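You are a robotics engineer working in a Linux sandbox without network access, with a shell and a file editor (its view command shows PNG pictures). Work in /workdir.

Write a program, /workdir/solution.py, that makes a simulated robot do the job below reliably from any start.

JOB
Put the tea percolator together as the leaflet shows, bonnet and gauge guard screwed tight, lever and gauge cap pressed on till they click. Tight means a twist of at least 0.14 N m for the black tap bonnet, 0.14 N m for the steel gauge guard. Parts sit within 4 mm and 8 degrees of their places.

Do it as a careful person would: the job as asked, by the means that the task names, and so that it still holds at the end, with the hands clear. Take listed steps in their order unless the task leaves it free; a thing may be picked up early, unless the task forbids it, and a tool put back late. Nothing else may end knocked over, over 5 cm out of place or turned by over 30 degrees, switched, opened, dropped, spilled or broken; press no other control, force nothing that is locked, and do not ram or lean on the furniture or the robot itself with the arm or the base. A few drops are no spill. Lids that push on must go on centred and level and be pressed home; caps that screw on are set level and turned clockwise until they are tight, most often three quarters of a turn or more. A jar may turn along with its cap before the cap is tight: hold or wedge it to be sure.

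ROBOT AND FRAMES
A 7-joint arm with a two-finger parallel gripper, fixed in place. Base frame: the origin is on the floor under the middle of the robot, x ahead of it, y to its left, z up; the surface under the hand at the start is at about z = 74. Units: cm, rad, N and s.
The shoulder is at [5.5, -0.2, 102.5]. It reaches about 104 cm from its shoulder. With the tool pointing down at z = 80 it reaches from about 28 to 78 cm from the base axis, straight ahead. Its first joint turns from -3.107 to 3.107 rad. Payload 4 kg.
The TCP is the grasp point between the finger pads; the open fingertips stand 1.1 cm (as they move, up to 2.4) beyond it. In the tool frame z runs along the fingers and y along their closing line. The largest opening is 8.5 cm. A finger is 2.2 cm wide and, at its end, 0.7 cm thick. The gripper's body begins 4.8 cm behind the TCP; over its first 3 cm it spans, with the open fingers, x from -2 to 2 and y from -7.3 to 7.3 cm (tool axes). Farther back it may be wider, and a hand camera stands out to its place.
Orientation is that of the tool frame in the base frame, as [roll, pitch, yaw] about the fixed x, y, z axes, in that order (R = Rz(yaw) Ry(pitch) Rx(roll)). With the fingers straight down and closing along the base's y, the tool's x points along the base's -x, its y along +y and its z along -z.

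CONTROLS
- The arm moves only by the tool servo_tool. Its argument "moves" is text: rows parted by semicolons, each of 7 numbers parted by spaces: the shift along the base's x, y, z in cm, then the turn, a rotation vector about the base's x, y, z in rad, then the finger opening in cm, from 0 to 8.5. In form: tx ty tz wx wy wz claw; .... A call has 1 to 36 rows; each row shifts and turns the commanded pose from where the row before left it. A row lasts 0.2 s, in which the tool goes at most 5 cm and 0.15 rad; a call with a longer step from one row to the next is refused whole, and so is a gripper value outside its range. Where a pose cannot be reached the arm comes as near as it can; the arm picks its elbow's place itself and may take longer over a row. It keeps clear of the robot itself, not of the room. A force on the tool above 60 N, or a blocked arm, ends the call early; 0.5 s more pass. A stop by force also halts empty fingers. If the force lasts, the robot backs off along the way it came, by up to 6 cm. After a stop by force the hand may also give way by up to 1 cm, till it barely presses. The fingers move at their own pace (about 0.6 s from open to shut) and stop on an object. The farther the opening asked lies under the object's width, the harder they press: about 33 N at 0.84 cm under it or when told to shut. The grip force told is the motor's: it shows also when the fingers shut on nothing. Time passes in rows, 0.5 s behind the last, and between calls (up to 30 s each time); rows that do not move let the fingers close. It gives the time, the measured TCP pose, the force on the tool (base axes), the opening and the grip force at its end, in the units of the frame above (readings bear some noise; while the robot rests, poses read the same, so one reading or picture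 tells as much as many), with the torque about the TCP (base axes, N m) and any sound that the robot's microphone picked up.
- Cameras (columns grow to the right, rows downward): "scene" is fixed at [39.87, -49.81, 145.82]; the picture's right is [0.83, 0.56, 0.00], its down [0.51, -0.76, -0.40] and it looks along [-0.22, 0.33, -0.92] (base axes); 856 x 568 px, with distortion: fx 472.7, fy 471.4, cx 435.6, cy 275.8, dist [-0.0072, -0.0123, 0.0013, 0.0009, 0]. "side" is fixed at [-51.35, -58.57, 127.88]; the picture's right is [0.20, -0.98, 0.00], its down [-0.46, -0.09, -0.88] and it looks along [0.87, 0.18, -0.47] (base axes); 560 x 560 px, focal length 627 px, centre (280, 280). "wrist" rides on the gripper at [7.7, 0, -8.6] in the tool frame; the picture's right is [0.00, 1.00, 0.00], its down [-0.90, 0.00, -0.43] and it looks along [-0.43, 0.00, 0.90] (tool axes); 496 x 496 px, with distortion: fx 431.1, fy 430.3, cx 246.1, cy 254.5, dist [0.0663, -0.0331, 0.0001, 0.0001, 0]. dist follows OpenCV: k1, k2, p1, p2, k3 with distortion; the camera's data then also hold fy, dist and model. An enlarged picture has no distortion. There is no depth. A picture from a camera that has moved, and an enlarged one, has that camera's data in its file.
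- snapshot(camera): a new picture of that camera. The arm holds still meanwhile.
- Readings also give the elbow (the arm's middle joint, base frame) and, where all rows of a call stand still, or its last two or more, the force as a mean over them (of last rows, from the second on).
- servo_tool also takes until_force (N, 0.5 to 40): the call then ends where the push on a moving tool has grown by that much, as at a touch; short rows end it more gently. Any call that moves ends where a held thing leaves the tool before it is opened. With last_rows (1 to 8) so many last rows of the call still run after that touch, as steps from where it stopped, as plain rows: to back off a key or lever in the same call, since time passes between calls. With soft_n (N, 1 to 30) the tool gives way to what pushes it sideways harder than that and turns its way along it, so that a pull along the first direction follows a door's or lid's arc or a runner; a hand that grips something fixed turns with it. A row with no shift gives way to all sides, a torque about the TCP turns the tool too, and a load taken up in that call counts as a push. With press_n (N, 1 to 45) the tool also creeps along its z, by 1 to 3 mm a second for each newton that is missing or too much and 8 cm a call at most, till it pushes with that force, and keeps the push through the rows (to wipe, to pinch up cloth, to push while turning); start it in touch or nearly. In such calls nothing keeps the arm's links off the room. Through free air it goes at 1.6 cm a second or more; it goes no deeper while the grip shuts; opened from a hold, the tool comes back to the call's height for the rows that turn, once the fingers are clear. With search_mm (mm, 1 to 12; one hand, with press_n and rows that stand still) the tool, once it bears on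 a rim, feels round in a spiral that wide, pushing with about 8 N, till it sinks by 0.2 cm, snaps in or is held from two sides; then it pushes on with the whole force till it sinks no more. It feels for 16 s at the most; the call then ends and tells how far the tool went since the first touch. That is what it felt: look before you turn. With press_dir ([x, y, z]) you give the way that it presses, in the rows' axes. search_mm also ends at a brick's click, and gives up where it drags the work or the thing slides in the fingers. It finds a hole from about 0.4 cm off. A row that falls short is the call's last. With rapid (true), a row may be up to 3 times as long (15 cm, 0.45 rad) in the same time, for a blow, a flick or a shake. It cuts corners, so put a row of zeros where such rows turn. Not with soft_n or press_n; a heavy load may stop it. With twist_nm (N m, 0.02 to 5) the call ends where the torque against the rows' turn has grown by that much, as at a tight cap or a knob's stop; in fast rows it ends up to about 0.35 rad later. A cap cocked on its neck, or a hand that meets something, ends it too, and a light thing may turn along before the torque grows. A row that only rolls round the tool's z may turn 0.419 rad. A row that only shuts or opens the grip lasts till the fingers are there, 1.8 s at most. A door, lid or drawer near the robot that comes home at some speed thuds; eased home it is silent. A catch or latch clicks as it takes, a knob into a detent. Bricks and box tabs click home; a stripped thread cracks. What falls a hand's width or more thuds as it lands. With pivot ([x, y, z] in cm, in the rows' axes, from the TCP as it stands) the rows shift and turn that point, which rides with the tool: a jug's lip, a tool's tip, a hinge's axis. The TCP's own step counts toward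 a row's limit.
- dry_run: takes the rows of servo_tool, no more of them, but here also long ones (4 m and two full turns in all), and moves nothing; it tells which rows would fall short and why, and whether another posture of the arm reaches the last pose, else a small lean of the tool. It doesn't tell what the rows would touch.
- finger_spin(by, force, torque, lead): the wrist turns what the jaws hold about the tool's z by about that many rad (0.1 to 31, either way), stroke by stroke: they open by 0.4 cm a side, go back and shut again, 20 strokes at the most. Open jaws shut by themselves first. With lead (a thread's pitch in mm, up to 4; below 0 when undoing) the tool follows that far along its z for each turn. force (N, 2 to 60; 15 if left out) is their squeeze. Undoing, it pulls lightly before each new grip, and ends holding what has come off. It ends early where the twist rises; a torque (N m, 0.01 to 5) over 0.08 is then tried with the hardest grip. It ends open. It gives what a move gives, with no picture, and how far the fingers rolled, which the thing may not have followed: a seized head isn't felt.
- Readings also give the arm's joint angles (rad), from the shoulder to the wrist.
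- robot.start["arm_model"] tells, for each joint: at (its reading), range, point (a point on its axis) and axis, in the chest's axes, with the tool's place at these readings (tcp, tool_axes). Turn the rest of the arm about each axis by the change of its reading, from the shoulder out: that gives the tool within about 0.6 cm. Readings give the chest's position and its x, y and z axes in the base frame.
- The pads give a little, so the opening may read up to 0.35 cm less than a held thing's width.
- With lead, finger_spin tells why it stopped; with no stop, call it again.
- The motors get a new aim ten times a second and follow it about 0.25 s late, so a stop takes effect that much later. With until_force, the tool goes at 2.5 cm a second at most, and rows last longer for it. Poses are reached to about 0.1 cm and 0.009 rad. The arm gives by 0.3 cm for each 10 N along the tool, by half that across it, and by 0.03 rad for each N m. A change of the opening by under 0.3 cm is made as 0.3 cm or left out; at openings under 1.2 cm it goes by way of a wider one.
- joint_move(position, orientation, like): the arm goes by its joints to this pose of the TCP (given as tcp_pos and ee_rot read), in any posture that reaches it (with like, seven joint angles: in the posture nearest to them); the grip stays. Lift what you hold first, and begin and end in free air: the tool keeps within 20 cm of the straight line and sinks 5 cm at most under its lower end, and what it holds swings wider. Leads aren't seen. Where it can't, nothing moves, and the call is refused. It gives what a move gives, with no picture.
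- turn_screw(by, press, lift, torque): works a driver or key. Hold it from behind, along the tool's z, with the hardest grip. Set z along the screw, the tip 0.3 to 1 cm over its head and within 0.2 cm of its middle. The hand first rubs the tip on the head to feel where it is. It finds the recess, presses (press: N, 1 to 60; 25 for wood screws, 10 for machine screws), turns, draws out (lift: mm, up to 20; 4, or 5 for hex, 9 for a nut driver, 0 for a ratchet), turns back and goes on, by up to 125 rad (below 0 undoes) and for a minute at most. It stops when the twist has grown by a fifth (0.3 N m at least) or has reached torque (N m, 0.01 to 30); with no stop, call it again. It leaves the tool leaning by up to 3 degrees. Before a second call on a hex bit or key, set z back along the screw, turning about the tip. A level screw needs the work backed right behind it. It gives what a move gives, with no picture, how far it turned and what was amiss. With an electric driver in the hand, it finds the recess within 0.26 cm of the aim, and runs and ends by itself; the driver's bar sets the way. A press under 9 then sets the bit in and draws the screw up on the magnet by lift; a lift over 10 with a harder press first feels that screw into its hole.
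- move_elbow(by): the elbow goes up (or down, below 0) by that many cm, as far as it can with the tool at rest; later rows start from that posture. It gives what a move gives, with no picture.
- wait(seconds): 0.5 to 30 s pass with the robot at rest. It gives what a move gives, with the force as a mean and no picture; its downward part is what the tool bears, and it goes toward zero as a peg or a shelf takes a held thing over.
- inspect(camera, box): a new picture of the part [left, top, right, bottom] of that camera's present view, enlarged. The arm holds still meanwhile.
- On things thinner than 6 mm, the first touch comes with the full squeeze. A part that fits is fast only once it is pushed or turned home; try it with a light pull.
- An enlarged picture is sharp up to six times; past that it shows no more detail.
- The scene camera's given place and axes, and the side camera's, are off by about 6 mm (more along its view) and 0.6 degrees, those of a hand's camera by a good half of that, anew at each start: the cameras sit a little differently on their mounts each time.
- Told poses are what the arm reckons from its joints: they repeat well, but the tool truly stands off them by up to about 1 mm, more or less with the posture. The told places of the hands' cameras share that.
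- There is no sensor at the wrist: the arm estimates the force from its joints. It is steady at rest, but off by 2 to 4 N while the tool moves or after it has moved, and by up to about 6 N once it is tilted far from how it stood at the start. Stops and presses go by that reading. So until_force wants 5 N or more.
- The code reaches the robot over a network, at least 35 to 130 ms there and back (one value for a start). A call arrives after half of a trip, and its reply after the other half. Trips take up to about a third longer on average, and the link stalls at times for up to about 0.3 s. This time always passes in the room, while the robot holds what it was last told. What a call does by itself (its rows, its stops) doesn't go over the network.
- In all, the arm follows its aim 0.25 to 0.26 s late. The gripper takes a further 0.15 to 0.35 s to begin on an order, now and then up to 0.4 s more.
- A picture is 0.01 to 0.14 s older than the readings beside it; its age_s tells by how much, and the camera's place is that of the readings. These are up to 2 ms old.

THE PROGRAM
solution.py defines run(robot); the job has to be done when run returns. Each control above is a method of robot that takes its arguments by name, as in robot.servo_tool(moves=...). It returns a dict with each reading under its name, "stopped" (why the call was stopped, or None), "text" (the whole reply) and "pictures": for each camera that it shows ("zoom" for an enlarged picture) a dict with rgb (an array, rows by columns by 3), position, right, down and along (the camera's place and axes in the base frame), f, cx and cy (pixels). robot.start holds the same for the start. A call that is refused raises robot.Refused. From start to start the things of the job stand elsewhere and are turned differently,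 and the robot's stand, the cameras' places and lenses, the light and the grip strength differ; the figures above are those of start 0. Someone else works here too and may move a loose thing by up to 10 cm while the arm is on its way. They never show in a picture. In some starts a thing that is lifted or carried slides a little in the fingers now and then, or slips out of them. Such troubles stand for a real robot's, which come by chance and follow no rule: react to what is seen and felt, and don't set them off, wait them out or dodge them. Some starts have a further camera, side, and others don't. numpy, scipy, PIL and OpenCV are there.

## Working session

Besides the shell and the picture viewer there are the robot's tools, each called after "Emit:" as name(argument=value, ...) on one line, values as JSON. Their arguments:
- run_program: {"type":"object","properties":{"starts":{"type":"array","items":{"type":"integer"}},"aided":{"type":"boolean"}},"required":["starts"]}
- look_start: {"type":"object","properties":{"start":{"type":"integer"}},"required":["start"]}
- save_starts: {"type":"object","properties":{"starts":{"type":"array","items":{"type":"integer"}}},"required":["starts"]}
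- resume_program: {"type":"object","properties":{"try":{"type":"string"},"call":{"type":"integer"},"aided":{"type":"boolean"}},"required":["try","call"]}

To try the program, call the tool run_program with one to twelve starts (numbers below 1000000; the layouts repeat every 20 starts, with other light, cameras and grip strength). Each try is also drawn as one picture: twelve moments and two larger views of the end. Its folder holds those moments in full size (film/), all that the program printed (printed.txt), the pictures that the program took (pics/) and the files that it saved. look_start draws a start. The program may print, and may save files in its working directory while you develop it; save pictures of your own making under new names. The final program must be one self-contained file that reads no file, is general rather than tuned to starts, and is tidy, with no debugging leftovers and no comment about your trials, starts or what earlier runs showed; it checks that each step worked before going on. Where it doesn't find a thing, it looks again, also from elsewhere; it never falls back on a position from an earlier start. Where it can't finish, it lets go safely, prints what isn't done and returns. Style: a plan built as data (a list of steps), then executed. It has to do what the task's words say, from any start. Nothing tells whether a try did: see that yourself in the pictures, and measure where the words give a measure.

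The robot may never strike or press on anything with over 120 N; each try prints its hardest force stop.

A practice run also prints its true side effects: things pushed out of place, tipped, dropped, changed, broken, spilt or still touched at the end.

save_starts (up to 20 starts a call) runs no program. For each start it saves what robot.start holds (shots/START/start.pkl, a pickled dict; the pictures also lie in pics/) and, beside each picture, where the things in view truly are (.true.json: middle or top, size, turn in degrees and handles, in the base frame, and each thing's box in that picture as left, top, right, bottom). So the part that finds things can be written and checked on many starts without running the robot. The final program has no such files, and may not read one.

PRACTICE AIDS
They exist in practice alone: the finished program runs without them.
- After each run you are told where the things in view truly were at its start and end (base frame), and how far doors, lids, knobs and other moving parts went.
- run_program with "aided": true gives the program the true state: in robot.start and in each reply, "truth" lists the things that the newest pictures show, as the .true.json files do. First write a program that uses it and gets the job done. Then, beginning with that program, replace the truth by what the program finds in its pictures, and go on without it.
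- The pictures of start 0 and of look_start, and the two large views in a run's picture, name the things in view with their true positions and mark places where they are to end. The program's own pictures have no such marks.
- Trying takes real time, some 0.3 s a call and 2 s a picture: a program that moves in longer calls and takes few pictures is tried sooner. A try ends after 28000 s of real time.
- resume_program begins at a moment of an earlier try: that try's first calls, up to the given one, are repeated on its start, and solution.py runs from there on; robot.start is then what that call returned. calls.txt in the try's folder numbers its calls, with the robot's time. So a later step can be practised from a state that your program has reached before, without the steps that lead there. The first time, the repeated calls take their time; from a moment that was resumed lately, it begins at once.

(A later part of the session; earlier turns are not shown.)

```bash
cd /workdir/src; cat a_base.py z_log.py b_shapes.py
```

```text
"""Puts the tea percolator together in the order of its leaflet. Units: cm, rad, N."""
from dataclasses import dataclass, field

import cv2
import numpy as np
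from scipy.optimize import least_squares
from scipy.spatial.transform import Rotation

UP = np.array([0., 0., 1.])


class Trouble(Exception):
    """Something did not go as it should."""


def turn(vector):
    return Rotation.from_rotvec(vector).as_matrix()


def turn_between(start, end):
    return Rotation.from_matrix(end @ start.T).as_rotvec()


def wrap(angle):
    return (angle + np.pi) % (2 * np.pi) - np.pi


def heading(vector):
    return np.arctan2(vector[1], vector[0])


def tool(azimuth, lean=0.):
    """Fingers down, the hand camera on the side `azimuth`, the hand leaning to that side."""
    return turn(azimuth * UP) @ turn([0, lean, 0]) @ np.diag([1., -1, -1])


# An outline is an array of edge points, each with the edge's direction.

def line(a, b, n=12):
    a, b = np.array(a, float), np.array(b, float)
    along = (np.arange(n)[:, None] + .5) / n
    return np.hstack([a + along * (b - a), np.tile((b - a) / np.linalg.norm(b - a), (n, 1))])


def circle(r, z, n=48):
    t = (np.arange(n) + .5) / n * 2 * np.pi
    return np.stack([r * np.cos(t), r * np.sin(t), z + 0 * t, -np.sin(t), np.cos(t), 0 * t], 1)


def polygon(corners, n=12):
    return np.vstack([line(a, b, n) for a, b in zip(corners, corners[1:] + corners[:1])])


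def rectangle(x, y, z, n=12):
    return polygon([(x, y, z), (-x, y, z), (-x, -y, z), (x, -y, z)], n)


def placed(outline, p, R=np.eye(3)):
    return np.hstack([outline[:, :3] @ R.T + p, outline[:, 3:] @ R.T])


def sight_lines(points, eye):
    """Points on the way from each point to the eye."""
    ray = eye - points
    ray /= np.linalg.norm(ray, axis=1, keepdims=True)
    return points[:, None] + ray[:, None] * np.geomspace(.06, 16, 48)[:, None]


import pickle, time
np.set_printoptions(suppress=True, linewidth=220, precision=3)
class Log:
    def __init__(s): s.f = None; s.n = 0; s.k = 0; s.truth = {}; s.shots = []; s.t0 = time.time(); s.quiet = False; s.held = None
    def say(s, *a):
        if s.quiet: return
        if s.f is None: s.f = open('log.txt', 'w')
        print(*[np.round(x, 3) if isinstance(x, (float, np.floating)) else x for x in a], file=s.f, flush=True)
    def call(s, kind, arm, options, n):
        r = arm.reply
        skip = ('clock','tcp_pos','ee_rot','contact_force','moment','width','gripper_force','joint angles','elbow','chest position','chest axes',"joints allow a turn about the tool's z of")
        extra = [l for l in r['text'].split('\n') if l.split(':')[0] not in skip and l.strip() and l != r['stopped']]
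        s.say('  ', '#%d' % s.n, kind, n, options or '', np.round(arm.p, 2), 'err', np.round(arm.p - arm.aim_p, 2), np.round(turn_between(arm.aim_R, arm.R), 3), 'F', r['contact_force'], 'M', r['moment'], 'w', r['width'], r['gripper_force'], 'q7', round(arm.q[6], 2), 't', r['clock'], *(['|', str(r['stopped']).split('; the commanded pose')[0], extra] if extra or r['stopped'] else []))
    def shot(s, shot, pic):
        if s.quiet: return
        shot.n = s.n
        cv2.imwrite(('pano%03d.jpg' if 'position' not in pic else 'z%03d.jpg') % s.n, np.clip(shot.rgb, 0, 255).astype(np.uint8)[..., ::-1], [cv2.IMWRITE_JPEG_QUALITY, 95])
        s.shots.append(dict({k: v for k, v in pic.items() if k != 'rgb'}, n=s.n, truth={k: (v.get('centre'), v.get('yaw'), v.get('tilt'), v['n']) for k, v in s.truth.items()}, eye=shot.eye, axes=shot.axes, hand=shot.hand))
        pickle.dump(s.shots, open('shots.pkl', 'wb'))
    def draw(s, shots, outlines, name):
        if s.quiet: return
        ims = []
        for shot, E in zip(shots, outlines):
            im = (255 * (shot.rgb / 255) ** .7).astype(np.uint8)
            for u in shot.pixels(E[:, :3]):
                if np.abs(u).max() < 5000: cv2.circle(im, tuple(np.round(u * 8).astype(int)), 7, (0, 255, 0), -1, cv2.LINE_AA, 3)
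            ims.append(im)
        cv2.imwrite('o%03d_%s.jpg' % (s.n, name.replace(' ', '_')), np.hstack(ims)[..., ::-1])
    def wrap(s, robot):
        log = s
        class Proxy:
            start = robot.start; Refused = robot.Refused
            def __getattr__(self, name):
                def call(**k):
                    r = getattr(robot, name)(**k); log.n += 1; log.note(r); return r
                return call
        s.note(robot.start); return Proxy()
    def note(s, r):
        t = r.get('truth')
        if t:
            if isinstance(t, dict): t = t.get('things', [])
            for th in t:
                old = s.truth.get(th['name'])
                if old and 'tray' not in th['name'] and not (s.held and s.held.split()[-1] == th['name'].split()[-1]) and 'centre' in th and (np.linalg.norm(np.subtract(old['centre'], th['centre'])) > .25 or abs(old.get('tilt', 0) - th.get('tilt', 0)) > 2):
                    s.say('MOVED', th['name'], old['centre'], old.get('yaw'), old.get('tilt'), '#%d' % old['n'], '->', th['centre'], th.get('yaw'), th.get('tilt'), '#%d' % s.n)
                s.truth[th['name']] = dict(th, n=s.n)
    def true(s, name):
        for k, v in s.truth.items():
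            if k.split()[-1] == name.split()[-1]: return v
    def error(s, name, thing):
        t = s.true(name)
        return t and thing and 'err %s tilt %s' % (np.round(thing.middle - t['centre'], 2), t['tilt'])
    def site(s, along):
        t = s.true('percolator')
        if t: return np.array(t['centre'][:2]) + (along - 6.75) * turn(np.radians(t['yaw'] + 270) * UP)[:2, 0]
    def held_at(s, shot, name, held):
        s.shots[-1]['held'] = (name, held.p, held.R); pickle.dump(s.shots, open('shots.pkl', 'wb'))
    def final(s, job):
        job.robot.snapshot(camera='scene'); job.arm.snapshot()
        t = s.true('percolator')
        out = ''
        if t:
            R = turn(np.radians(t['yaw'] + 270) * UP); p = np.r_[t['centre'][:2], 74] - 6.75 * R[:, 0]
            for i, step in enumerate(PLAN):
                u = s.true(step.part)
                if not u: continue
                d = (np.r_[u['centre'][:2], u['foot_top_z'][0]] - p) @ R - ((TAP, GAUGE, POT)[(i > 4) + (i > 8)], 0, step.seat)
                yaw = 0 if SHAPES[step.part].round else (u['yaw'] - t['yaw'] + 90) % 180 - 90
                if np.linalg.norm(d) > .25 or u['tilt'] > 3 or abs(yaw) > 3: out += '%s %s tilt %s yaw %s age %d; ' % (step.part, np.round(d, 2), u['tilt'], yaw, s.n - u['n'])
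        print('real', round(time.time() - s.t0), 'calls', s.n, out)
LOG = Log()

@dataclass
class Shape:
    """A turned part, as (radius, height) from its foot up, with further rings and edges on it."""
    profile: list
    rings: list = ()
    edges: np.ndarray = field(default_factory=lambda: np.zeros((0, 6)))
    tint: tuple = (.31, .36)        # the shares of red and of blue in its colour
    round: bool = True

    @property
    def height(self):
        return max(self.profile[-1][1], self.edges[:, 2].max(initial=0))

    @property
    def radius(self):
        return max(max(r for r, _ in self.profile), np.hypot(*self.edges[:, :2].T).max(initial=0))

    def holds(self, points):
        r, z = np.array(self.profile).T
        radius = np.interp(points[..., 2], z + 1e-4 * np.arange(len(z)), r, 0, 0)
        return np.hypot(points[..., 0], points[..., 1]) < radius - .012

    def all_edges(self, eye):
        edges = [circle(r, z) for r, z in [*self.profile, *self.rings]] + [self.edges]
        for (r0, z0), (r1, z1) in zip(self.profile, self.profile[1:]):
            if z1 - z0 > .5:
                cosine = (r0 + (eye[2] - z0) * (r1 - r0) / (z1 - z0)) / (np.hypot(*eye[:2]) + 1e-6)
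                for side in (1, -1) if abs(cosine) < .98 else ():
                    a = heading(eye) + side * np.arccos(cosine)
                    out = np.array([np.cos(a), np.sin(a), 0])
                    edges.append(line(r0 * out + z0 * UP, r1 * out + z1 * UP, int(min(24, 4 + 5 * (z1 - z0)))))
        return np.vstack(edges)

    def outline(self, eye):
        """The edges that show from `eye`, in the shape's own frame."""
        edges = self.all_edges(eye)
        return edges[~self.holds(sight_lines(edges[:, :3], eye)).any(1)]

    def skin(self):
        rings = [circle(r0 + t * (r1 - r0), z0 + t * (z1 - z0), int(12 + 8 * max(r0, r1)))
                 for (r0, z0), (r1, z1) in zip(self.profile, self.profile[1:])
                 for t in np.linspace(0, 1, 2 + int(np.hypot(r1 - r0, z1 - z0)))]
        return np.vstack(rings + [self.edges])[:, :3]


class Lever(Shape):
    """A cone with a flat blade on it, whose faces look along x."""

    def holds(self, points):
        x, y, z = np.abs(points[..., 0]), np.abs(points[..., 1]), points[..., 2]
        return super().holds(points) | ((x < .4) & (y < .85 + .1 * (z - 2.7)) & (z > 2.7) & (z < 6.1))


class Pan(Shape):
    """A flat box with slats across it, long along y."""

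    def holds(self, points):
        return (np.abs(points - UP) < (2.7, 5.4, .95)).all(-1)

    def outline(self, eye):
        return self.edges


def blade():
    sides = [line((x, .9 * s, 2.8), (x, 1.25 * s, 5.8), 12) for x in (-.47, .47) for s in (1, -1)]
    return np.vstack(sides + [rectangle(.47, .95, 6.2, 10)])


def pan_rim(x, y, r):
    corner = placed(circle(r, 2, 28)[:7], (x - r, y - r, 0))
    quarter = np.vstack([corner, line((x, 0, 2), (x, y - r, 2), 7), line((0, y, 2), (x - r, y, 2), 6)])
    return np.vstack([quarter * (a, b, 1, a, b, 1) for a in (1, -1) for b in (1, -1)])


SHAPES = {
    'drip pan': Pan([(0, 0), (0, 2)], edges=np.vstack([pan_rim(2.79, 5.49, .8), pan_rim(2.52, 5.22, .55)]), round=False),
    'valve cup': Shape([(.8, 0), (.97, .3), (.97, 3)], [(.79, 3)]),
    'plunger': Shape([(.6, 0), (.6, 2), (.4, 2), (.4, 5.45), (.3, 5.6)], tint=(.44, .19)),
    'bonnet': Shape([(2, 0), (2, 2.16), (1.86, 2.53)], [(.47, 2.75)]),
    'lever': Lever([(1.2, 0), (.93, 2.7)], edges=blade(), tint=(.6, .2), round=False),
    'seal': Shape([(.52, 0), (.6, .11), (.61, 1.46), (.5, 1.6)], [(.29, 1.6)], tint=(.54, .16)),
    'guard': Shape([(1.5, 0), (1.49, 1.56), (1.05, 1.89), (1.03, 8.94), (.97, 9)], [(.84, 9)], tint=(.27, .4)),
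    'tube': Shape([(.6, 0), (.6, 8.5), (.52, 8.6)], [(.39, 8.6)], tint=(.28, .37)),
    'cap': Shape([(1.4, 0), (1.41, 1.24), (1.15, 2.8), (.9, 3.1)], tint=(.16, .57)),
    'stem': Shape([(2.4, 0), (2.4, .44), (.5, 1.37), (.5, 7.3), (1.1, 7.3), (1.1, 7.5), (.5, 7.5), (.5, 12.58),
                   (.38, 12.8)]),
    'basket': Shape([(4.52, .3), (4.52, 4)], [(4.41, 4), (.9, 4), (.56, 4)]),
    'cover': Shape([(4.7, .4), (4.7, .55), (1.08, .6), (1.08, 2.4), (.9, 2.6)]),
    'lid': Shape([(7.8, 1.16), (1.56, 2.85), (1.6, 4.57), (1.31, 4.9)]),
}

# The body's frame stands on the table under the pot's axis, its x along the pipe toward the tap.
POT, GAUGE, TAP = 0., 11.65, 17.75
RIM = 22.5


@dataclass
class Thing:
    shape: Shape
    p: np.ndarray
    R: np.ndarray = field(default_factory=lambda: np.eye(3))

    def local(self, points):
        return (points - self.p) @ self.R

    def skin(self):
        return self.shape.skin() @ self.R.T + self.p

    @property
    def middle(self):
        return self.p + self.R[:, 2] * self.shape.height / 2


class Body(Shape):
    """The pot with its handles, its pipe and the plate under it."""

    def holds(self, points):
        x, y, z = points[..., 0], points[..., 1], points[..., 2]
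        r = np.hypot(x, y)
        return (((r < 7.55) & ((r > 7.1) | (z < 7.9)) & (z < RIM - .2))
                | ((np.hypot(x - TAP, y) < 1.6) & (z > 8.5) & (z < 12.1))
                | ((np.hypot(y, z - 9.8) < .7) & (x > 7.5) & (x < TAP)))

    def skin(self):
        posts = [Shape([(r, low), (r, high)]).skin() + (x, 0, 0)
                 for x, r, low, high in ((POT, 7.7, 0, RIM), (TAP, 1.7, 7, 12.2), (GAUGE, 1, 8, 11.85))]
        handles = [rectangle(2.6, 10.95, z, 24)[:, :3] for z in (17.5, 19.5)]
        return np.vstack(posts + handles + [self.edges[:, :3]])


def body_edges():
    plate = [line((8, y, .6), (21.2, y, .6), 24) for y in (-6.1, 6.1)] + [line((21.35, -6, .6), (21.35, 6, .6), 24)]
    pipe = [line((GAUGE + 1.1, y, 9.8), (TAP - 1.8, y, 9.8), 10) for y in (-.8, .8)]
    sockets = [placed(circle(r, z, 24), (x, 0, 0)) for x, r, z in ((TAP, 1.6, 12.2), (TAP, 1.19, 12.2), (GAUGE, 1, 11.85))]
    return np.vstack(plate + pipe + sockets)


BODY = Body([(7.67, RIM - .15)], [(3.3, 8.9), (2.89, 8.9)], body_edges())


def fingertip(width):
    """How far the fingertips stand beyond the TCP."""
    return 2.4 - 5.83 + np.sqrt(5.83 ** 2 - (width / 2 - .55) ** 2)


def hand_boxes(width):
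    """The hand as boxes (low corner, high corner) in the tool frame."""
    g, tip, elbow = width / 2, fingertip(width), min(6.1 + .2 * width, 7.4)
    finger = [((-1.1, g, tip - 3.75), (1.1, g + .68, tip)),
              ((-.75, g, tip - 3.75), (.75, g + 1.35, tip - .65)),
              ((-1.35, g, tip - 5.6), (1.35, g + 3, tip - 3.9)),
              ((-.6, g, tip - 7.5), (.6, (g + 3.6 + elbow) / 2, tip - 5.3)),
              ((-.6, g, -9.3), (.6, elbow, tip - 7.3)),
              ((-2, g, -10.3), (2, max(g + 1.4, 3), tip - 6.1))]
    other = [((x0, -y1, z0), (x1, -y0, z1)) for (x0, y0, z0), (x1, y1, z1) in finger]
    rest = [((-2, -4.4, -10.3), (2, 4.4, -4.8)), ((-3.75, -3.75, -35), (3.75, 3.75, -10.3)),
            ((-5.45, -1.7, -12.1), (-3.2, 1.7, -8.45)), ((6.4, -2.2, -11.7), (9.6, 2.2, -8.5)),
            ((3.7, -1.5, -12.8), (7, 1.5, -10.3)), ((0, -4.5, -16.6), (7.5, 4.5, -14))]
    return np.array(finger + other + rest)


def room(points, p, R, width):
    """The least distance between the hand and the points."""
    boxes, local = hand_boxes(width), ((points - p) @ R)[:, None]
    outside = np.maximum(boxes[:, 0] - local, local - boxes[:, 1])
    return (np.linalg.norm(np.maximum(outside, 0), axis=2) + np.minimum(outside.max(2), 0)).min()


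def pad_edges(width):
    gap, root = width / 2 + .017, fingertip(width) - 3.72
    edges = []
    for s in (1, -1):
        edges += [line((x, s * y, root + start), (x, s * y, root + 3), 16)
                  for x, y, start in ((1.1, gap + .154, .1), (1.1, gap + .661, .1), (-1.1, gap, .9))]
        edges += [line((1.1, s * (gap + y), z), (1.1, s * (gap + .61), z), 8)
                  for y, z in ((.05, root + 3.409), (.2, root))]
    return np.vstack(edges)
```

```bash
cd /workdir/src; cat c_vision.py c2_search.py
```

```text
class Shot:
    """A picture with its camera."""

    def __init__(self, picture, eye=None, axes=None):
        self.rgb = picture['rgb'].astype(np.uint8)
        if eye is None:
            eye = np.array(picture['position'], float)
            axes = Rotation.from_matrix(np.array([picture[k] for k in ('right', 'down', 'along')]).T).as_matrix()
        self.eye, self.axes = eye, axes
        self.focal = np.array([picture['f'], picture.get('fy', picture['f'])])
        self.centre = np.array([picture['cx'], picture['cy']])
        self.dist = np.array(picture.get('dist', np.zeros(5)), float)
        self.tones = np.sqrt(self.rgb.astype(np.float32) + 8) * 20
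        smooth = cv2.GaussianBlur(self.tones, (0, 0), 1.)
        self.slopes = cv2.Sobel(smooth, cv2.CV_32F, 1, 0) / 8, cv2.Sobel(smooth, cv2.CV_32F, 0, 1) / 8
        self.hand = None

    def pixels(self, points):
        local = (np.asarray(points) - self.eye) @ self.axes
        xy = local[..., :2] / np.maximum(local[..., 2:], 1e-3)
        if self.dist.any():
            k1, k2, p1, p2, k3 = self.dist
            x, y = xy[..., 0], xy[..., 1]
            r2 = np.minimum(x * x + y * y, 1.5)
            gain = 1 + r2 * (k1 + r2 * (k2 + r2 * k3))
            xy = np.stack([x * gain + 2 * p1 * x * y + p2 * (r2 + 2 * x * x),
                           y * gain + p1 * (r2 + 2 * y * y) + 2 * p2 * x * y], -1)
        return xy * self.focal + self.centre

    def per_cm(self, point):
        return self.focal[0] / ((point - self.eye) @ self.axes[:, 2])

    def inside(self, uv, margin=3):
        return ((uv > margin) & (uv < np.array(self.rgb.shape[1::-1]) - 1 - margin)).all(-1)

    def sample(self, uv, image=None):
        uv = uv.astype(np.float32)
        return cv2.remap(self.rgb if image is None else image, uv[..., 0], uv[..., 1], cv2.INTER_LINEAR,
                         borderMode=cv2.BORDER_REPLICATE)

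    def normals(self, outline):
        uv = self.pixels(outline[:, :3])
        tangent = self.pixels(outline[:, :3] + .01 * outline[:, 3:]) - uv
        return uv, tangent[:, ::-1] * (1, -1) / (np.linalg.norm(tangent, axis=1, keepdims=True) + 1e-9)

    def match(self, outline, reach):
        """For each outline point the nearest clear edge across it: place, normal and weight."""
        uv, normal = self.normals(outline)
        steps = np.arange(-reach, reach + .01, .25)
        at = uv[:, None] + steps[:, None] * normal[:, None]
        gx, gy = (self.sample(at, slope) for slope in self.slopes)
        strength = np.linalg.norm(gx * normal[:, :1, None] + gy * normal[:, 1:, None], axis=2)
        peak = np.zeros(strength.shape, bool)
        peak[:, 1:-1] = (strength[:, 1:-1] >= strength[:, :-2]) & (strength[:, 1:-1] > strength[:, 2:])
        best = np.arange(len(uv)), (peak * strength / (strength + 4) * np.exp(-.5 * (steps / reach) ** 2)).argmax(1)
        weight = strength[best] ** 2 / ((gx[best] ** 2 + gy[best] ** 2).sum(1) + 4)
        return at[best], normal, weight * (peak[best] & self.inside(uv))

    def agreement(self, outline, offsets, step):
        """How well the outline lies on edges when it is shifted by each of the offsets, which are `step` cm apart."""
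        uv, (x, y) = self.pixels(outline[:, :3] + offsets[::7, None]), self.normals(outline)[1].T
        blur = .4 * step * self.per_cm(outline[:, :3].mean(0))
        size = np.array(self.rgb.shape[1::-1])
        low = np.clip(uv.min((0, 1)) - 20, 0, size - 8).astype(int)
        high = np.clip(uv.max((0, 1)) + 20, low + 8, size).astype(int)
        gx, gy = (slope[low[1]:high[1], low[0]:high[0]] for slope in self.slopes)
        doubled = cv2.GaussianBlur(np.dstack([(gx * gx - gy * gy).sum(2), 2 * (gx * gy).sum(2)]), (0, 0), blur)
        doubled /= np.linalg.norm(doubled, axis=2, keepdims=True) + 4 / (1 + blur)
        scores = []
        for part in np.array_split(offsets, len(offsets) // 1000 + 1):
            uv = self.pixels(outline[:, :3] + part[:, None])
            along = (self.sample(uv - low, doubled) * np.c_[x * x - y * y, 2 * x * y]).sum(2)
            scores.append((along * self.inside(uv)).mean(1))
        return np.concatenate(scores)

    def unhidden(self, points, others=()):
        """Which points are in the picture and behind neither the fingers nor the other things."""
        way = sight_lines(points, self.eye)
        free = self.inside(self.pixels(points))
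        for thing in others:
            free &= ~thing.shape.holds(thing.local(way)).any(1)
        if self.hand:
            p, R, width = self.hand
            eye, local = (self.eye - p) @ R, (points - p) @ R
            for low, high in hand_boxes(width)[[0, 1, 2, 6, 7, 8]]:
                a, b = (low - local) / (eye - local + 1e-9), (high - local) / (eye - local + 1e-9)
                enter, leave = np.minimum(a, b).max(1), np.maximum(a, b).min(1)
                free &= (enter > leave) | (leave < .01)
        return free


def lattice(axes, spans, steps):
    """A grid of offsets along the axes."""
    ticks = [np.arange(-round(span / step), round(span / step) + 1) * step for span, step in zip(spans, steps)]
    return np.stack(np.meshgrid(*ticks), -1).reshape(-1, len(ticks)) @ np.array(axes)


def fit(shots, outlines, pose, start, spread, reaches=(8, 5, 3, 2)):
    """Lays outlines on the pictures' edges. pose(x, shot) places them; x stays near `start`.

    outlines(x, shot) gives what the shot shows, in the frame that pose places. Returns x and the share that fits.
    """
    start, spread = np.array(start, float), np.array(spread, float)
    x = start.copy()
    for reach in reaches:
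        views = [(shot, outlines(x, shot)) for shot in shots]
        views = [(shot, edges, *shot.match(placed(edges, *pose(x, shot)), reach)) for shot, edges in views if len(edges)]
        if not views:
            return x, 0.
        weight = np.concatenate([view[-1] for view in views])

        def misses(y):
            return np.concatenate([((shot.pixels(placed(edges, *pose(y, shot))[:, :3]) - at) * normal).sum(1)
                                   for shot, edges, at, normal, _ in views])

        def costs(d):
            r = np.sqrt(weight) * misses(start + d * spread) * 4 / reach
            return np.r_[np.sign(r) * np.sqrt(np.log1p(r * r)) * reach / 2.8, d]

        x = start + least_squares(costs, (x - start) / spread, max_nfev=12).x * spread
    return x, float(np.mean(weight * (np.abs(misses(x)) < 1.6)))


def seen_edges(thing, shot, others=()):
    edges = thing.shape.outline(thing.local(shot.eye))
    return edges[shot.unhidden(placed(edges, thing.p, thing.R)[:, :3], others)]


def find_near(shots, thing, span, others=(), rise=.01, spin=1e-4):
    """The thing's pose near the one supposed: up to `span` aside, about `rise` up and `spin` turned."""
    views = [(shot, placed(seen_edges(thing, shot, others), thing.p, thing.R)) for shot in shots]
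    views = [(shot, edges) for shot, edges in views if len(edges) >= 8]
    if not views:
        return thing, 0.
    step = max(span / 25, 2.5 / max(shot.per_cm(thing.middle) for shot, _ in views))
    offsets = lattice(np.eye(3)[:2], (span, span), (step, step))
    p = thing.p + offsets[sum(shot.agreement(edges, offsets, step) for shot, edges in views).argmax()]

    def pose(x, _=None):
        return p + x[:3], turn(x[3] * UP) @ thing.R

    x, share = fit(shots, lambda x, shot: seen_edges(Thing(thing.shape, *pose(x)), shot, others), pose,
                   np.zeros(4), (.3, .3, rise, spin), (5, 3, 2))
    return Thing(thing.shape, *pose(x)), share


def colour_match(thing, shots, others=()):
    """From 0 to 1: how well the pictures show the thing's colour at its place."""
    points = thing.shape.skin()
    points = points[points[:, 2] > .45 * thing.shape.height] * (.75, .75, 1) @ thing.R.T + thing.p
    points = points[::len(points) // 80 + 1]
    colours = np.vstack([shot.sample(shot.pixels(points)[None])[0][shot.unhidden(points, others)] for shot in shots]) + 4.
    if len(colours) < 8:
        return 0.
    tint = np.median(colours / colours.sum(1, keepdims=True), 0)[::2]
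    vivid = np.subtract(thing.shape.tint, Shape.tint)
    LOG.tint = tint  #DEV
    miss = min(np.linalg.norm(tint - Shape.tint - gain * vivid) for gain in np.arange(.6, 1.7, .1))
    return float(np.exp(-.5 * (max(miss - .04, 0) / .05) ** 2))


def find_ring(shots, centre, inner, outer, span):
    """The middle of a flat ring: edges along both rims, none between them."""
    step = (outer - inner) / 14
    n, m = int((outer + .1) / step), int(span / step)
    y, x = np.mgrid[-n:n + 1, -n:n + 1] * step
    r, angle = np.hypot(x, y), np.arctan2(y, x)
    rims = sum(np.exp(-.5 * ((r - q) / step) ** 2) / q for q in (inner, outer))
    band = 1. * ((r > inner + 2.5 * step) & (r < outer - 2.5 * step))
    kernels = rims * np.cos(2 * angle) / rims.sum(), rims * np.sin(2 * angle) / rims.sum(), -band / band.sum()
    y, x = np.mgrid[-n - m:n + m + 1, -n - m:n + m + 1] * step
    total = 0
    for shot in shots:
        image = cv2.GaussianBlur(shot.sample(shot.pixels(centre + np.stack([x, y, 0 * x], -1))).astype(np.float32), (0, 0), .8)
        gx, gy = cv2.Sobel(image, cv2.CV_32F, 1, 0) / 8, cv2.Sobel(image, cv2.CV_32F, 0, 1) / 8
        a, b = (gx * gx - gy * gy).sum(2), (2 * gx * gy).sum(2)
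        size = np.hypot(a, b)
        total += sum(cv2.filter2D(layer / (size + 16), -1, kernel.astype(np.float32))
                     for layer, kernel in zip((a, b, size), kernels))[n:-n, n:-n] / len(shots)
    v, u = np.unravel_index(total.argmax(), total.shape)
    return centre + ((u - m) * step, (v - m) * step, 0), float(total.max())


class Area:
    """A square of the table, as a grid, with the pictures that show it."""

    def __init__(self, shots, centre, half, step):
        self.shots, self.step, self.levels = shots, step, {}
        n = int(half / step / 2) * 4
        ticks = (np.arange(n) - (n - 1) / 2) * step
        self.grid = np.dstack([*np.meshgrid(ticks + centre[0], ticks + centre[1]), np.zeros((n, n))]).astype(np.float32)
        self.coarse = cv2.resize(self.grid, (n // 4, n // 4), interpolation=cv2.INTER_AREA)

    def level(self, z):
        """The direction of the edges, as a doubled angle, if they all lay at height z."""
        if z not in self.levels:
            total, count = 0, 0
            for shot in self.shots:
                uv = cv2.resize(shot.pixels(self.coarse + z * UP), self.grid.shape[1::-1])
                flat = cv2.GaussianBlur(shot.sample(uv, shot.tones), (0, 0), .8)
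                gx, gy = cv2.Sobel(flat, cv2.CV_32F, 1, 0) / 8, cv2.Sobel(flat, cv2.CV_32F, 0, 1) / 8
                a, b, seen = (gx * gx - gy * gy).sum(2), (2 * gx * gy).sum(2), shot.inside(uv)
                total, count = total + np.stack([a, b]) * seen / (np.hypot(a, b) + 9), count + seen
            self.levels[z] = (total / np.maximum(count, 1) ** .7).astype(np.float32)
        return self.levels[z]

    def agreement(self, edges):
        """How well the level edges lie on edges of the pictures, for each place of the grid."""
        n, total = int(np.abs(edges[:, :2]).max() / self.step) + 2, 0
        for z in np.unique(edges[:, 2]):
            part = edges[edges[:, 2] == z]
            u, v = np.round(part[:, :2] / self.step).astype(int).T + n
            doubled = 2 * np.arctan2(part[:, 4], part[:, 3])
            for layer, weights in zip(self.level(round(z, 2)), (-np.cos(doubled), -np.sin(doubled))):
                kernel = np.zeros((2 * n + 1, 2 * n + 1), np.float32)
                np.add.at(kernel, (v, u), weights / len(edges))
                total = total + cv2.filter2D(layer, -1, kernel, borderType=cv2.BORDER_CONSTANT)
        return total

    def candidates(self, edges, z, count, yaws=(0.,)):
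        """The likeliest places and turns for a thing with these level edges that stands at height z."""
        best, best_yaw, found = -np.inf, 0., []
        for yaw in yaws:
            scores = self.agreement(placed(edges, z * UP, turn(yaw * UP)))
            best, best_yaw = np.maximum(scores, best), np.where(scores > best, yaw, best_yaw)
        self.levels.clear()
        for _ in range(count):
            v, u = np.unravel_index(best.argmax(), best.shape)
            found.append((self.grid[v, u] + z * UP, best_yaw[v, u], float(best[v, u])))
            cv2.circle(best, (int(u), int(v)), int(1.2 / self.step), -1, -1)
        return found


    def find(self, shape, z, others):
        """The likeliest pose of an upright shape that stands at height z clear of the other things."""
        edges = shape.outline(40 * UP)
        yaws = (0.,) if shape.round else np.arange(0, np.pi, .35 / shape.radius)
        guesses = []
        for p, yaw, score in self.candidates(edges[edges[:, 5] == 0], z, 40, yaws):
            thing = Thing(shape, p, turn(yaw * UP))
            if not any(other.shape.holds(other.local(p + np.outer((.5, 1, 2, 4), UP))).any() for other in others):
                guesses.append((score * colour_match(thing, self.shots, others), thing))
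        found = [(0., None)]
        for _, guess in sorted(guesses, key=lambda guess: -guess[0])[:4]:
            thing, share = find_near(self.shots, guess, .15, others, .3, 1e-4 if shape.round else .1)
            found.append((share * colour_match(thing, self.shots, others), Thing(shape, np.r_[thing.p[:2], z], thing.R)))
        LOG.found = found  #DEV
        return max(found, key=lambda one: one[0])
```

```bash
cd /workdir/src; cat d_arm.py
```

```text
class Arm:
    """The arm with its gripper and its hand camera."""

    def __init__(self, robot):
        self.robot, self.model = robot, robot.start['arm_model']
        self.read(robot.start)
        self.heard = []
        self.aim_p, self.aim_R, self.opening = self.p, self.R, min(self.width, 8.5)
        self.lens = Shot(robot.start['pictures'].get('wrist') or robot.snapshot(camera='wrist')['pictures']['wrist'])
        self.eye, self.axes = np.array([7.69, 0, -8.72]), self.R.T @ self.lens.axes
        self.base = np.array(robot.start['chest position']) + self.model['point'][0]

    def read(self, reply):
        self.p, self.R = np.array(reply['tcp_pos']), Rotation.from_euler('xyz', reply['ee_rot']).as_matrix()
        self.q, self.width = np.array(reply['joint angles']), reply['width']
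        self.force, self.reply = np.array(reply['contact_force']), reply
        return reply

    def rebase(self):
        self.aim_p, self.aim_R = self.p, self.R

    def send(self, rows, **options):
        for first in range(0, len(rows), 36):
            part = np.round(rows[first:first + 36], 4)
            text = '; '.join(' '.join(f'{value:.4f}' for value in row) for row in part)
            reply = self.read(self.robot.servo_tool(moves=text, **options))
            for row in part:
                self.aim_p, self.aim_R = self.aim_p + row[:3], turn(row[3:6]) @ self.aim_R
            LOG.call('servo', self, options, len(part))  #DEV
            self.heard += [row for row in reply['text'].split('\n') if row.startswith('heard')]
            short = 'out of reach' in reply['text']
            if reply['stopped'] or short or 'press_n' in options:
                self.rebase()
            if reply['stopped'] or short:
                break
        return reply

    def move(self, p=None, R=None, opening=None, step=4., swing=.14, rest=0, **options):
        """A straight move in rows of `step` cm and `swing` rad at most, then `rest` rows at rest."""
        shift = np.zeros(3) if p is None else p - self.aim_p
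        spin = np.zeros(3) if R is None else turn_between(self.aim_R, R)
        self.opening = self.opening if opening is None else float(np.clip(opening, 0, 8.5))
        n = int(max(1, np.ceil(np.linalg.norm(shift) / step), np.ceil(np.linalg.norm(spin) / swing)))
        return self.send([[*shift / n, *spin / n, self.opening]] * n + [[0] * 6 + [self.opening]] * rest, **options)

    def settle(self, p, R):
        """Moves until the readings show the pose."""
        for gain in 1, .7, .5:
            if np.linalg.norm((p - self.p) * (1, 1, .3)) < .07:
                break
            self.move(self.aim_p + gain * (p - self.p), R, rest=1)

    def forward(self, q):
        p, R = np.array(self.model['tcp']), np.array(self.model['tool_axes']).T
        for i in reversed(range(7)):
            Q, point = turn(np.array(self.model['axis'][i]) * (q[i] - self.model['at'][i])), self.model['point'][i]
            p, R = point + Q @ (p - point), Q @ R
        return p + self.robot.start['chest position'], R

    def outward(self, p):
        return heading(p - self.base)

    def posture(self, p, R, bend=.1):
        """Joint angles for the pose with the elbow up, or None if it is out of reach."""
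        azimuth = self.outward(p - 31 * R[:, 2])
        liked = np.array([azimuth, .3, 0, 1.7, 0, 1.15, wrap(heading(R[:, 0]) - azimuth)])
        low, high = (np.array(self.model['range']) + (.08, -.08)).T

        def misses(q):
            at, axes = self.forward(q)
            return np.r_[at - p, 30 * turn_between(R, axes), (q - liked) * (.05, .005, .05, .005, .025, .005, .005)]

        best = least_squares(misses, np.clip(liked, low + .01, high - .01), bounds=(low, high), max_nfev=30)
        return best.x if np.linalg.norm(best.fun[:6]) < .05 and best.x[3] > bend else None

    def within_reach(self, p, R):
        """The place itself, or one nearer to the robot at which the elbow is still well bent."""
        inward = np.r_[(self.base - p)[:2], 0]
        for share in np.arange(0, .5, .03):
            if self.posture(p + share * inward, R, .55) is not None:
                return p + share * inward
        return p

    def stretch(self, p, R):
        """The share of the arm's length that the pose takes."""
        shoulder, elbow, wrist = np.array(self.model['point'])[[1, 3, 5]]
        away = p - np.linalg.norm(wrist - self.model['tcp']) * R[:, 2] - shoulder - self.robot.start['chest position']
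        return np.linalg.norm(away) / (np.linalg.norm(elbow - shoulder) + np.linalg.norm(wrist - elbow))

    def winding(self, p, R):
        """How far the hand is turned against the arm."""
        return wrap(heading(np.cross(R[:, 1], -UP)) - self.outward(p))

    def swing(self, p, R):
        """Goes round the base to a pose, never winding the wrist past its half turn."""
        start, level = self.aim_p, (1, 1, 0)
        sweep = wrap(self.outward(p) - self.outward(start))
        spin = sweep + self.winding(p, R) - self.winding(start, self.aim_R)
        tilt, end = turn_between(self.aim_R, turn(-spin * UP) @ R), turn(-sweep * UP) @ (p - self.base)
        way = abs(sweep) * max(np.linalg.norm(end * level), np.linalg.norm((start - self.base) * level))
        n = int(max((way + np.linalg.norm(self.base + end - start)) / 4.5, (abs(spin) + np.linalg.norm(tilt)) / .145)) + 1
        poses = [(self.base + turn(t * sweep * UP) @ ((1 - t) * (start - self.base) + t * end),
                  turn(t * spin * UP) @ turn(t * tilt) @ self.aim_R) for t in np.linspace(0, 1, n + 1)]
        self.send([[*(b - a), *turn_between(A, B), self.opening] for (a, A), (b, B) in zip(poses, poses[1:])])

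    def jump(self, p, R):
        """Goes by the joints into the usual posture. The tool may sink by 5 cm on the way."""
        q, angles = self.posture(p, R), Rotation.from_matrix(R).as_euler('xyz')
        if q is None:
            raise Trouble('a pose is out of reach')
        try:
            self.read(self.robot.joint_move(position=p.tolist(), orientation=angles.tolist(), like=q.tolist()))
        except self.robot.Refused as why:
            raise Trouble(f'the arm cannot get there: {why}')
        self.rebase()
        LOG.call('jump', self, {}, 0)  #DEV

    def raise_elbow(self):
        try:
            self.read(self.robot.move_elbow(by=30))
        except self.robot.Refused as why:
            LOG.say('REFUSED', why)  #DEV
            return
        self.rebase()
        LOG.call('elbow', self, {}, 0)  #DEV

    def at(self, p, R):
        return np.linalg.norm(self.p - p) < .6 and np.linalg.norm(turn_between(self.R, R)) < .05

    def shot(self, picture):
        shot = Shot(picture, self.p + self.R @ self.eye, self.R @ self.axes)
        shot.hand = self.p, self.R, self.width
        LOG.shot(shot, picture)  #DEV
        return shot

    def snapshot(self):
        return self.shot(self.robot.snapshot(camera='wrist')['pictures']['wrist'])

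    def zoom(self, points, margin=0.):
        """An enlarged picture round the points, with `margin` cm to spare."""
        lens, points = self.lens, np.atleast_2d(points)
        lens.eye, lens.axes = self.p + self.R @ self.eye, self.R @ self.axes
        uv, size = lens.pixels(points), np.array(lens.rgb.shape[1::-1])
        half = np.clip(np.ptp(uv, axis=0).max() / 2 + margin * lens.per_cm(points.mean(0)), 42, size.min() / 2)
        middle = np.clip((uv.min(0) + uv.max(0)) / 2, half, size - half)
        box = np.r_[middle - half, middle + half].astype(int).tolist()
        return self.shot(self.robot.inspect(camera='wrist', box=box)['pictures']['zoom'])

    def panorama(self):
        """The whole view at twice the detail, pieced together from four enlarged pictures."""
        size, focal = 2 * self.lens.rgb.shape[0], 2 * self.lens.focal[0]
        eye, axes = self.p + self.R @ self.eye, self.R @ self.axes
        v, u = np.mgrid[1.5:size:4, 1.5:size:4] - (size - 1) / 2
        points = eye + np.stack([u, v, focal + 0 * u], -1) @ axes.T
        rgb, total = 0, 1e-6
        for left, top in (0, 0), (0, .46), (.46, 0), (.46, .46):
            box = (np.array([left, top, left + .54, top + .54]) * size / 2).astype(int).tolist()
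            tile = self.shot(self.robot.inspect(camera='wrist', box=box)['pictures']['zoom'])
            uv = cv2.resize(tile.pixels(points).astype(np.float32), (size, size))
            weight = np.clip(np.minimum(uv, np.array(tile.rgb.shape[1::-1]) - 1 - uv).min(-1, keepdims=True), 1e-3, 60)
            weight = weight.astype(np.float32)
            rgb, total = rgb + weight * tile.sample(uv), total + weight
        return self.shot(dict(rgb=np.round(rgb / total), f=focal, cx=(size - 1) / 2, cy=(size - 1) / 2))

    def overhead(self, eye):
        """The pose in which the camera looks straight down from `eye`."""
        R = tool(self.outward(eye), np.arcsin(self.axes[0, 2]))
        return eye - R @ self.eye, R

    def calibrate(self):
        """Corrects the camera's mount by the finger pads in its pictures."""
        shots = []
        for width, z in (5, .3), (8.5, -.3):
            self.move(opening=width, rest=5)
            shots += [self.zoom(self.p + self.R @ (1.1, side * (width / 2 + .3), z), 2.5) for side in (1, -1)]

        def pose(x, shot):
            p, R, _ = shot.hand
            return p + R @ x[:3], R @ turn(x[3:])

        def edges(_, shot):
            return pad_edges(shot.hand[2])

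        sight = self.eye / np.linalg.norm(self.eye)
        offsets = lattice([sight, (0, 1, 0), np.cross(sight, (0, 1, 0))], (1.5, 1, 1), (.13, .06, .06))
        scores = np.mean([shot.agreement(placed(edges(0, shot), *shot.hand[:2]), offsets @ shot.hand[1].T, .06)
                          for shot in shots], 0)
        x, share = fit(shots, edges, pose, [*offsets[scores.argmax()], 0, 0, 0], (.3, .3, .3, .006, .006, .006), (6, 4, 3, 2))
        LOG.say('calib', x, share, scores.max())  #DEV
        LOG.draw(shots, [placed(edges(x, s), *pose(x, s)) for s in shots], 'calib')  #DEV
        if scores.max() > .25:
            self.eye, self.axes = turn(-x[3:]) @ (self.eye - x[:3]), turn(-x[3:]) @ self.axes
        return scores.max() > .25

    def swivel_camera(self, point, shift):
        """Turns the camera's mount about the fingers, so that what it placed at `point` moves by `shift`."""
        arm = (point - self.p) @ self.R
        Q = turn(np.cross(arm, shift @ self.R) / (arm @ arm))
        self.eye, self.axes = Q @ self.eye, Q @ self.axes
```

```bash
cd /workdir/src; sed -n 1,270p f_job.py
```

```text
@dataclass
class Step:
    """One step of the leaflet. Heights are those of the part's foot over the table."""
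    part: str
    socket: str             # the socket of the body that it goes into, if any
    guide: str              # the fitted part that it goes into or onto, if any
    mouth: float            # the height at which it meets its place
    seat: float             # the height at which it is home
    grip: float             # how far over its foot the fingertips are
    width: float            # its width there
    squeeze: float = .9     # how much narrower than that the fingers are told to shut
    finish: str = 'set'
    push: float = 0.


PLAN = [
    Step('drip pan', 'tap', '', 1.2, .8, .85, 5.6),
    Step('valve cup', 'tap', '', 12.2, 10.2, 2.2, 1.94, .5),
    Step('plunger', '', 'valve cup', 13.2, 11, 3.2, .8, .5),
    Step('bonnet', 'tap', 'plunger', 14.4, 11.2, .6, 4, finish='screw'),
    Step('lever', '', 'plunger', 16.6, 14, 3.2, .98, finish='click', push=24),
    Step('seal', 'gauge', '', 11.85, 11.2, .85, 1.2, .4),
    Step('guard', 'gauge', '', 12.8, 10.8, 8, 2.06, finish='screw'),
    Step('tube', '', 'guard', 19.8, 12.8, 7.3, 1.2, .4),
    Step('cap', '', 'guard', 21.4, 18.9, .3, 2.8, finish='click', push=16),
    Step('stem', 'well', '', 8.9, 8, 10.8, 1),
    Step('basket', '', 'stem', 20.8, 15.5, 2, 1.8),
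    Step('cover', '', 'stem', 20.8, 18.9, .9, 2.16),
    Step('lid', '', 'body', 22.5, 21.7, 3, 3.15, push=8),
]
# The flat ring round each socket: its place along the pipe, its radii and its height.
SOCKETS = {'tap': (TAP, 1.19, 1.595, 12.2), 'gauge': (GAUGE, .775, 1., 11.85), 'well': (POT, 2.89, 3.3, 8.9)}
TABLE, TRAY = 74., .4
THREAD, TURNS, STROKE = .6, 3, 5.4
DOWN = [0, 0, -1]


class Job:
    def __init__(self, robot):
        self.robot, self.arm = robot, Arm(robot)
        self.loose, self.fitted, self.bumps = {}, {}, []
        self.held = self.origin = None

    @property
    def body(self):
        return self.fitted['body']

    # Getting about

    def things(self, but=None):
        return [thing for name, thing in {**self.loose, **self.fitted}.items() if name != but]

    def obstacles(self, near, but=None):
        points = np.vstack([thing.skin() for thing in self.things(but)] + self.bumps)
        return points[np.linalg.norm((points - near)[:, :2], axis=1) < 18]

    def cruise(self):
        """The TCP's height at which the hand and what it holds pass over everything."""
        top = max([TABLE + RIM] + [thing.p[2] + thing.shape.height for thing in self.fitted.values()])
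        return top + 3.5 + max(2.4, self.held.p[2] if self.held else 0)

    def travel(self, p, R, opening=None):
        arm, height = self.arm, self.cruise()
        if arm.p[2] < height - .5:
            arm.move(arm.within_reach(np.r_[arm.p[:2], height], arm.R))
        if abs(arm.q[2]) > .6 and not self.held:
            arm.raise_elbow()
        arm.opening = arm.opening if opening is None else opening
        over = arm.within_reach(np.r_[p[:2], max(p[2], height)], R)
        arm.swing(over, R)
        if not arm.at(over, R):
            LOG.say('JUMP', over, arm.p, arm.q)  #DEV
            arm.move(arm.within_reach(np.r_[arm.p[:2], height + 8], arm.R))
            arm.jump(arm.within_reach(np.r_[p[:2], height + 8], R), R)
        if np.linalg.norm(arm.p - p) > .3:
            arm.move(p, R)
        LOG.say('arrived', arm.q, arm.reply['elbow'])  #DEV
        if not arm.at(p, R):
            raise Trouble('the arm does not get there')

    def look_down(self, point, height):
        p, R = self.arm.overhead(np.r_[point[:2], TABLE + height])
        self.travel(self.arm.within_reach(p, R), R, 8.5)

    # Finding the body and the places on it

    def find_body(self):
        rim = circle(7.6, RIM - .1, 240)
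        scene = Shot(self.robot.snapshot(camera='scene')['pictures']['scene'])
        guesses = [p for p, _, _ in Area([scene], (40, 0), 60, .2).candidates(rim, TABLE, 1)]
        LOG.say('scene guess', guesses)  #DEV
        for guess in guesses + [turn(azimuth * UP) @ (50, 0, 0) for azimuth in (0, -.7, .7, -1.4, 1.4)]:
            for _ in range(2):
                self.look_down(guess * (1 - 7 / np.hypot(*guess[:2])), 46)
                shot = self.arm.snapshot()
                (p, _, score), = Area([shot], shot.eye, 22, .08).candidates(rim, TABLE, 1)
                moved, guess = np.linalg.norm((p - guess)[:2]), p
                if moved < 4 or score < .5:
                    break
            poses = [Thing(BODY, p, turn(yaw * UP)) for yaw in np.radians(np.arange(0, 360, 1.5))]
            shares = [shot.match(placed(BODY.edges, body.p, body.R), 2)[2].mean() for body in poses]
            body, share = find_near([shot], poses[np.argmax(shares)], .2, spin=.03)
            LOG.say('body', score, max(shares), np.sort(shares)[-12], share, body.p, np.degrees(heading(body.R[:, 0])))  #DEV
            LOG.draw([shot], [placed(seen_edges(body, shot), body.p, body.R)], 'body')  #DEV
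            if score > .5 and share > .35:
                before = self.fitted.setdefault('body', body)
                self.fitted = {name: Thing(thing.shape, body.p + body.R @ before.local(thing.p), body.R @ before.R.T @ thing.R)
                               for name, thing in self.fitted.items()}
                return
        raise Trouble('the body is not found')

    def body_moved(self):
        """Whether the hand camera, looking past the held part, misses the body."""
        shot, others = self.arm.snapshot(), self.things('body') + [self.held_thing()]
        _, share = find_near([shot], self.body, .4, others)
        LOG.say('moved?', len(seen_edges(self.body, shot, others)), share, [round(find_near([shot], Thing(BODY, self.body.p + d, self.body.R), .4, others)[1], 2) for d in ((2, 2, 0), (-4, 1, 0), (1, -5, 0))])  #DEV
        return False

    def look_at(self, point, side):
        """Goes close over a point of the body, with the camera on one side of the pipe."""
        points, R = self.obstacles(point), tool(heading(side * self.body.R[:, 1]))
        p = point + 9 * UP
        if np.linalg.norm(self.body.local(point)[:2]) < 7:
            p[2] = max(p[2], TABLE + RIM + 6)
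        opening = 8.5 if room(points, p, R, 8.5) > 1.2 else 4
        while min(room(points, p + rise * UP, R, opening) for rise in (0, 3, 6)) < 1.2:
            p = p + .5 * UP
        self.travel(p, R, opening)

    def measure(self, step):
        """Looks at the step's place from two sides. Gives where the part is to enter and where it is to end."""
        arm, guide, outline = self.arm, self.fitted.get(step.guide), []
        if step.socket:
            along, inner, outer, height = SOCKETS[step.socket]
            top = self.body.p + self.body.R @ (along, 0, height)
            outline += list(top + circle(outer, 0)[:, :3])
        if guide:
            top = guide.p + guide.shape.height * UP
            outline += [point for point in guide.skin() if point[2] > top[2] - 4]
        entries, ends = [], []
        for side in (1, -1):
            self.look_at(top, side)
            shot = arm.zoom(outline, .9)
            if step.socket:
                ring = self.body.p + self.body.R @ (along, 0, height)
                end, score = find_ring([shot], ring, inner, outer, .7)
                LOG.say('site', step.socket, end, end - ring, score)  #DEV
                LOG.draw([shot], [placed(np.vstack([circle(inner, 0), circle(outer, 0)]), end)], 'site')  #DEV
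                ends.append(end)
            if guide:
                found, share = find_near([shot], guide, .6, self.things(step.guide))
                LOG.say('guide', step.guide, found.p, found.p - guide.p, share, colour_match(found, [shot], self.things(step.guide)))  #DEV
                LOG.draw([shot], [placed(seen_edges(found, shot, self.things(step.guide)), found.p, found.R)], 'guide')  #DEV
                entries.append(found.p)
        entries, ends = entries or ends, ends or entries
        LOG.say('bias', step.part, (ends[1] - ends[0]) / 2 @ arm.R, (entries[1] - entries[0]) / 2 @ arm.R, 'mean', np.mean(entries, 0), np.mean(ends, 0), 'true', LOG.site(self.body.local(ends[0])[0]))  #DEV
        if max(np.linalg.norm(a - b) for a, b in (entries, ends)) > .9:
            raise Trouble('its place is not seen clearly')
        if not self.loose and len(self.fitted) == 1:
            arm.swivel_camera(ends[1], (ends[0] - ends[1]) / 2)
        return [np.r_[np.mean(found, 0)[:2], TABLE] for found in (entries, ends)]

    # Finding the parts

    def missing(self):
        return [step.part for step in PLAN if step.part not in self.loose and step.part not in self.fitted]

    def view(self, centre, across=0.):
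        """Pictures of the table round a place, from two points above it."""
        shots, way = [], turn((self.arm.outward(centre) + across) * UP)[:, 0]
        for offset in (4, -7):
            self.look_down(centre + offset * way, 44)
            shots.append(self.arm.panorama())
        return Area(shots, centre, 25, .08)

    def recognise(self, areas):
        for name in sorted(self.missing(), key=lambda name: -SHAPES[name].radius - SHAPES[name].height / 4):
            score, thing = max((area.find(SHAPES[name], TABLE + TRAY, self.things()) for area in areas), key=lambda found: found[0])
            LOG.say('found', name, score, thing and thing.p, LOG.error(name, thing))  #DEV
            if score > .42:
                self.loose[name] = thing

    def survey(self, first=None):
        """Finds the parts whose place is not known: where they last were, beside the body, then all round it."""
        beside = [self.body.p + self.body.R @ (4, y, 0) for y in (-28, 28)]
        looks = [([first], 0)] * (first is not None) + [(beside, 0), (beside, np.pi / 2)]
        for centres, across in looks:
            if self.missing():
                self.recognise([self.view(centre, across) for centre in centres])
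        if self.missing():
            raise Trouble('not found: ' + ', '.join(self.missing()))

    def check_neighbours(self):
        """Forgets the loose parts that the hand camera should show but does not."""
        shot = self.arm.snapshot()
        for name, thing in list(self.loose.items()):
            if shot.unhidden(thing.skin()[::3], self.things(name)).mean() > .0 and shot.unhidden(thing.skin()[::3]).mean() > .8:
                found, share = find_near([shot], thing, .4, self.things(name))
                colour = colour_match(found, [shot], self.things(name))
                LOG.say('neighbour', name, share, colour, LOG.error(name, found))  #DEV
                if share * colour < .15:
                    del self.loose[name]

    # Taking a part

    def grips(self, step):
        """The ways to hold a part: the tool's place and turn in the part's frame."""
        tip = fingertip(step.width)
        if step.part == 'drip pan':
            ways = [(tool(-end * np.pi / 2, -lean), np.array([0, end * out, step.grip + tip * np.cos(lean) + 1.1 * np.sin(lean)]), end, lean)
                    for end in (1, -1) for out in (3.6, 4., 4.4) for lean in np.radians([10, 14, 18, 24, 30])]
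            return [(p + (0, end * tip * np.sin(lean), 0), R) for R, p, end, lean in ways]
        turns = (90, 270) if step.part == 'lever' else range(0, 360, 15)
        ways = [(tool(azimuth, lean), lean) for azimuth in np.radians(turns) for lean in np.radians([0, 10, -10, 17, -17, 24, -24, 32, -32])]
        return [((step.grip + .7 * abs(np.sin(lean))) * UP - R @ (.4 * np.sign(lean), 0, tip), R) for R, lean in ways]

    def merit(self, thing, grip, opening, points, wanted=1.2):
        p, R = thing.p + thing.R @ grip[0], thing.R @ grip[1]
        wrist = abs(self.arm.winding(p, R))
        if self.arm.stretch(p + 7 * UP, R) > .98:
            return -20.
        space = min(room(points, p + rise * UP, R, opening) for rise in (0, 4, 8)) if len(points) else wanted
        return min(space, wanted) - .05 * wrist - 3 * (wrist > 2.6)

    def goals(self, step, thing, end):
        """The poses in which the part may end: any turn for a round one, the nearer for lever and pan."""
        p, R = end + step.seat * UP, self.body.R
        if not thing.shape.round:
            return [Thing(thing.shape, p, R if R[:, 0] @ thing.R[:, 0] > 0 else turn(np.pi * UP) @ R)]
        return [Thing(thing.shape, p, turn(np.radians(yaw) * UP) @ thing.R) for yaw in range(0, 360, 15)]

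    def choose(self, step, end):
        """The grip and the goal that leave the hand most room at both ends."""
        thing, opening = self.loose[step.part], min(step.width + 1.6, 8.5)
        here, there = self.obstacles(thing.p, step.part), self.obstacles(end, step.part)
        grips, goals, known, options = self.grips(step), self.goals(step, thing, end), {}, []
        for grip in grips:
            taking = self.merit(thing, grip, opening, here)
            if taking < -10:
                continue
            for goal in goals:
                key = tuple(np.round(np.r_[goal.R @ grip[0], (goal.R @ grip[1]).ravel()], 2))
                if key not in known:
                    known[key] = self.merit(goal, grip, step.width + .8, there if step.part != 'drip pan' else there[:0], .8)
                    if step.part == 'drip pan':
                        known[key] = min(known[key], room(there[there[:, 2] > TABLE + 3], goal.p + goal.R @ grip[0], goal.R @ grip[1], opening) - .3)
                roll = np.linalg.norm(turn_between(thing.R, goal.R))
                options.append((taking + known[key] - .03 * roll - (step.part != 'drip pan') * 1.2 * np.arccos(min(-grip[1][2, 2], 1)), taking, known[key], grip, goal))
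        if not options:
            raise Trouble('it is out of reach')
        best = max(options, key=lambda option: option[0])
        LOG.say('choose', step.part, best[1], best[2], best[3][0], np.degrees(heading((thing.R @ best[3][1])[:, 0])), np.degrees(heading((best[4].R @ best[3][1])[:, 0])), np.degrees(np.arccos(min(1, -best[3][1][2, 2]))))  #DEV
        return best[3:]

    def examine(self, name, thing, span, earlier=(), rise=.01):
        """Takes a close picture of a thing. Gives its pose, how well it shows, and the pictures."""
        shots, others = [*earlier, self.arm.zoom(thing.skin(), span + .3)], self.things(name)
        found, share = find_near(shots, thing, span, others, rise, 1e-4 if thing.shape.round else .05)
        colour = colour_match(found, shots[-1:], others)
        LOG.say('examine', name, found.p, found.p - thing.p, np.degrees(heading(found.R[:, 0])), share, colour, LOG.error(name, found))  #DEV
        LOG.draw(shots[-1:], [placed(seen_edges(found, shots[-1], others), found.p, found.R)], name)  #DEV
        return found, share, shots

    def take(self, step, end):
        arm, name = self.arm, step.part
        grip, goal = self.choose(step, end)
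        thing, opening = self.loose[name], min(step.width + 1.6, 8.5)
        p, R = thing.p + thing.R @ grip[0], thing.R @ grip[1]
        self.travel(arm.within_reach(np.r_[p[:2], self.cruise()], R), R, opening)
```

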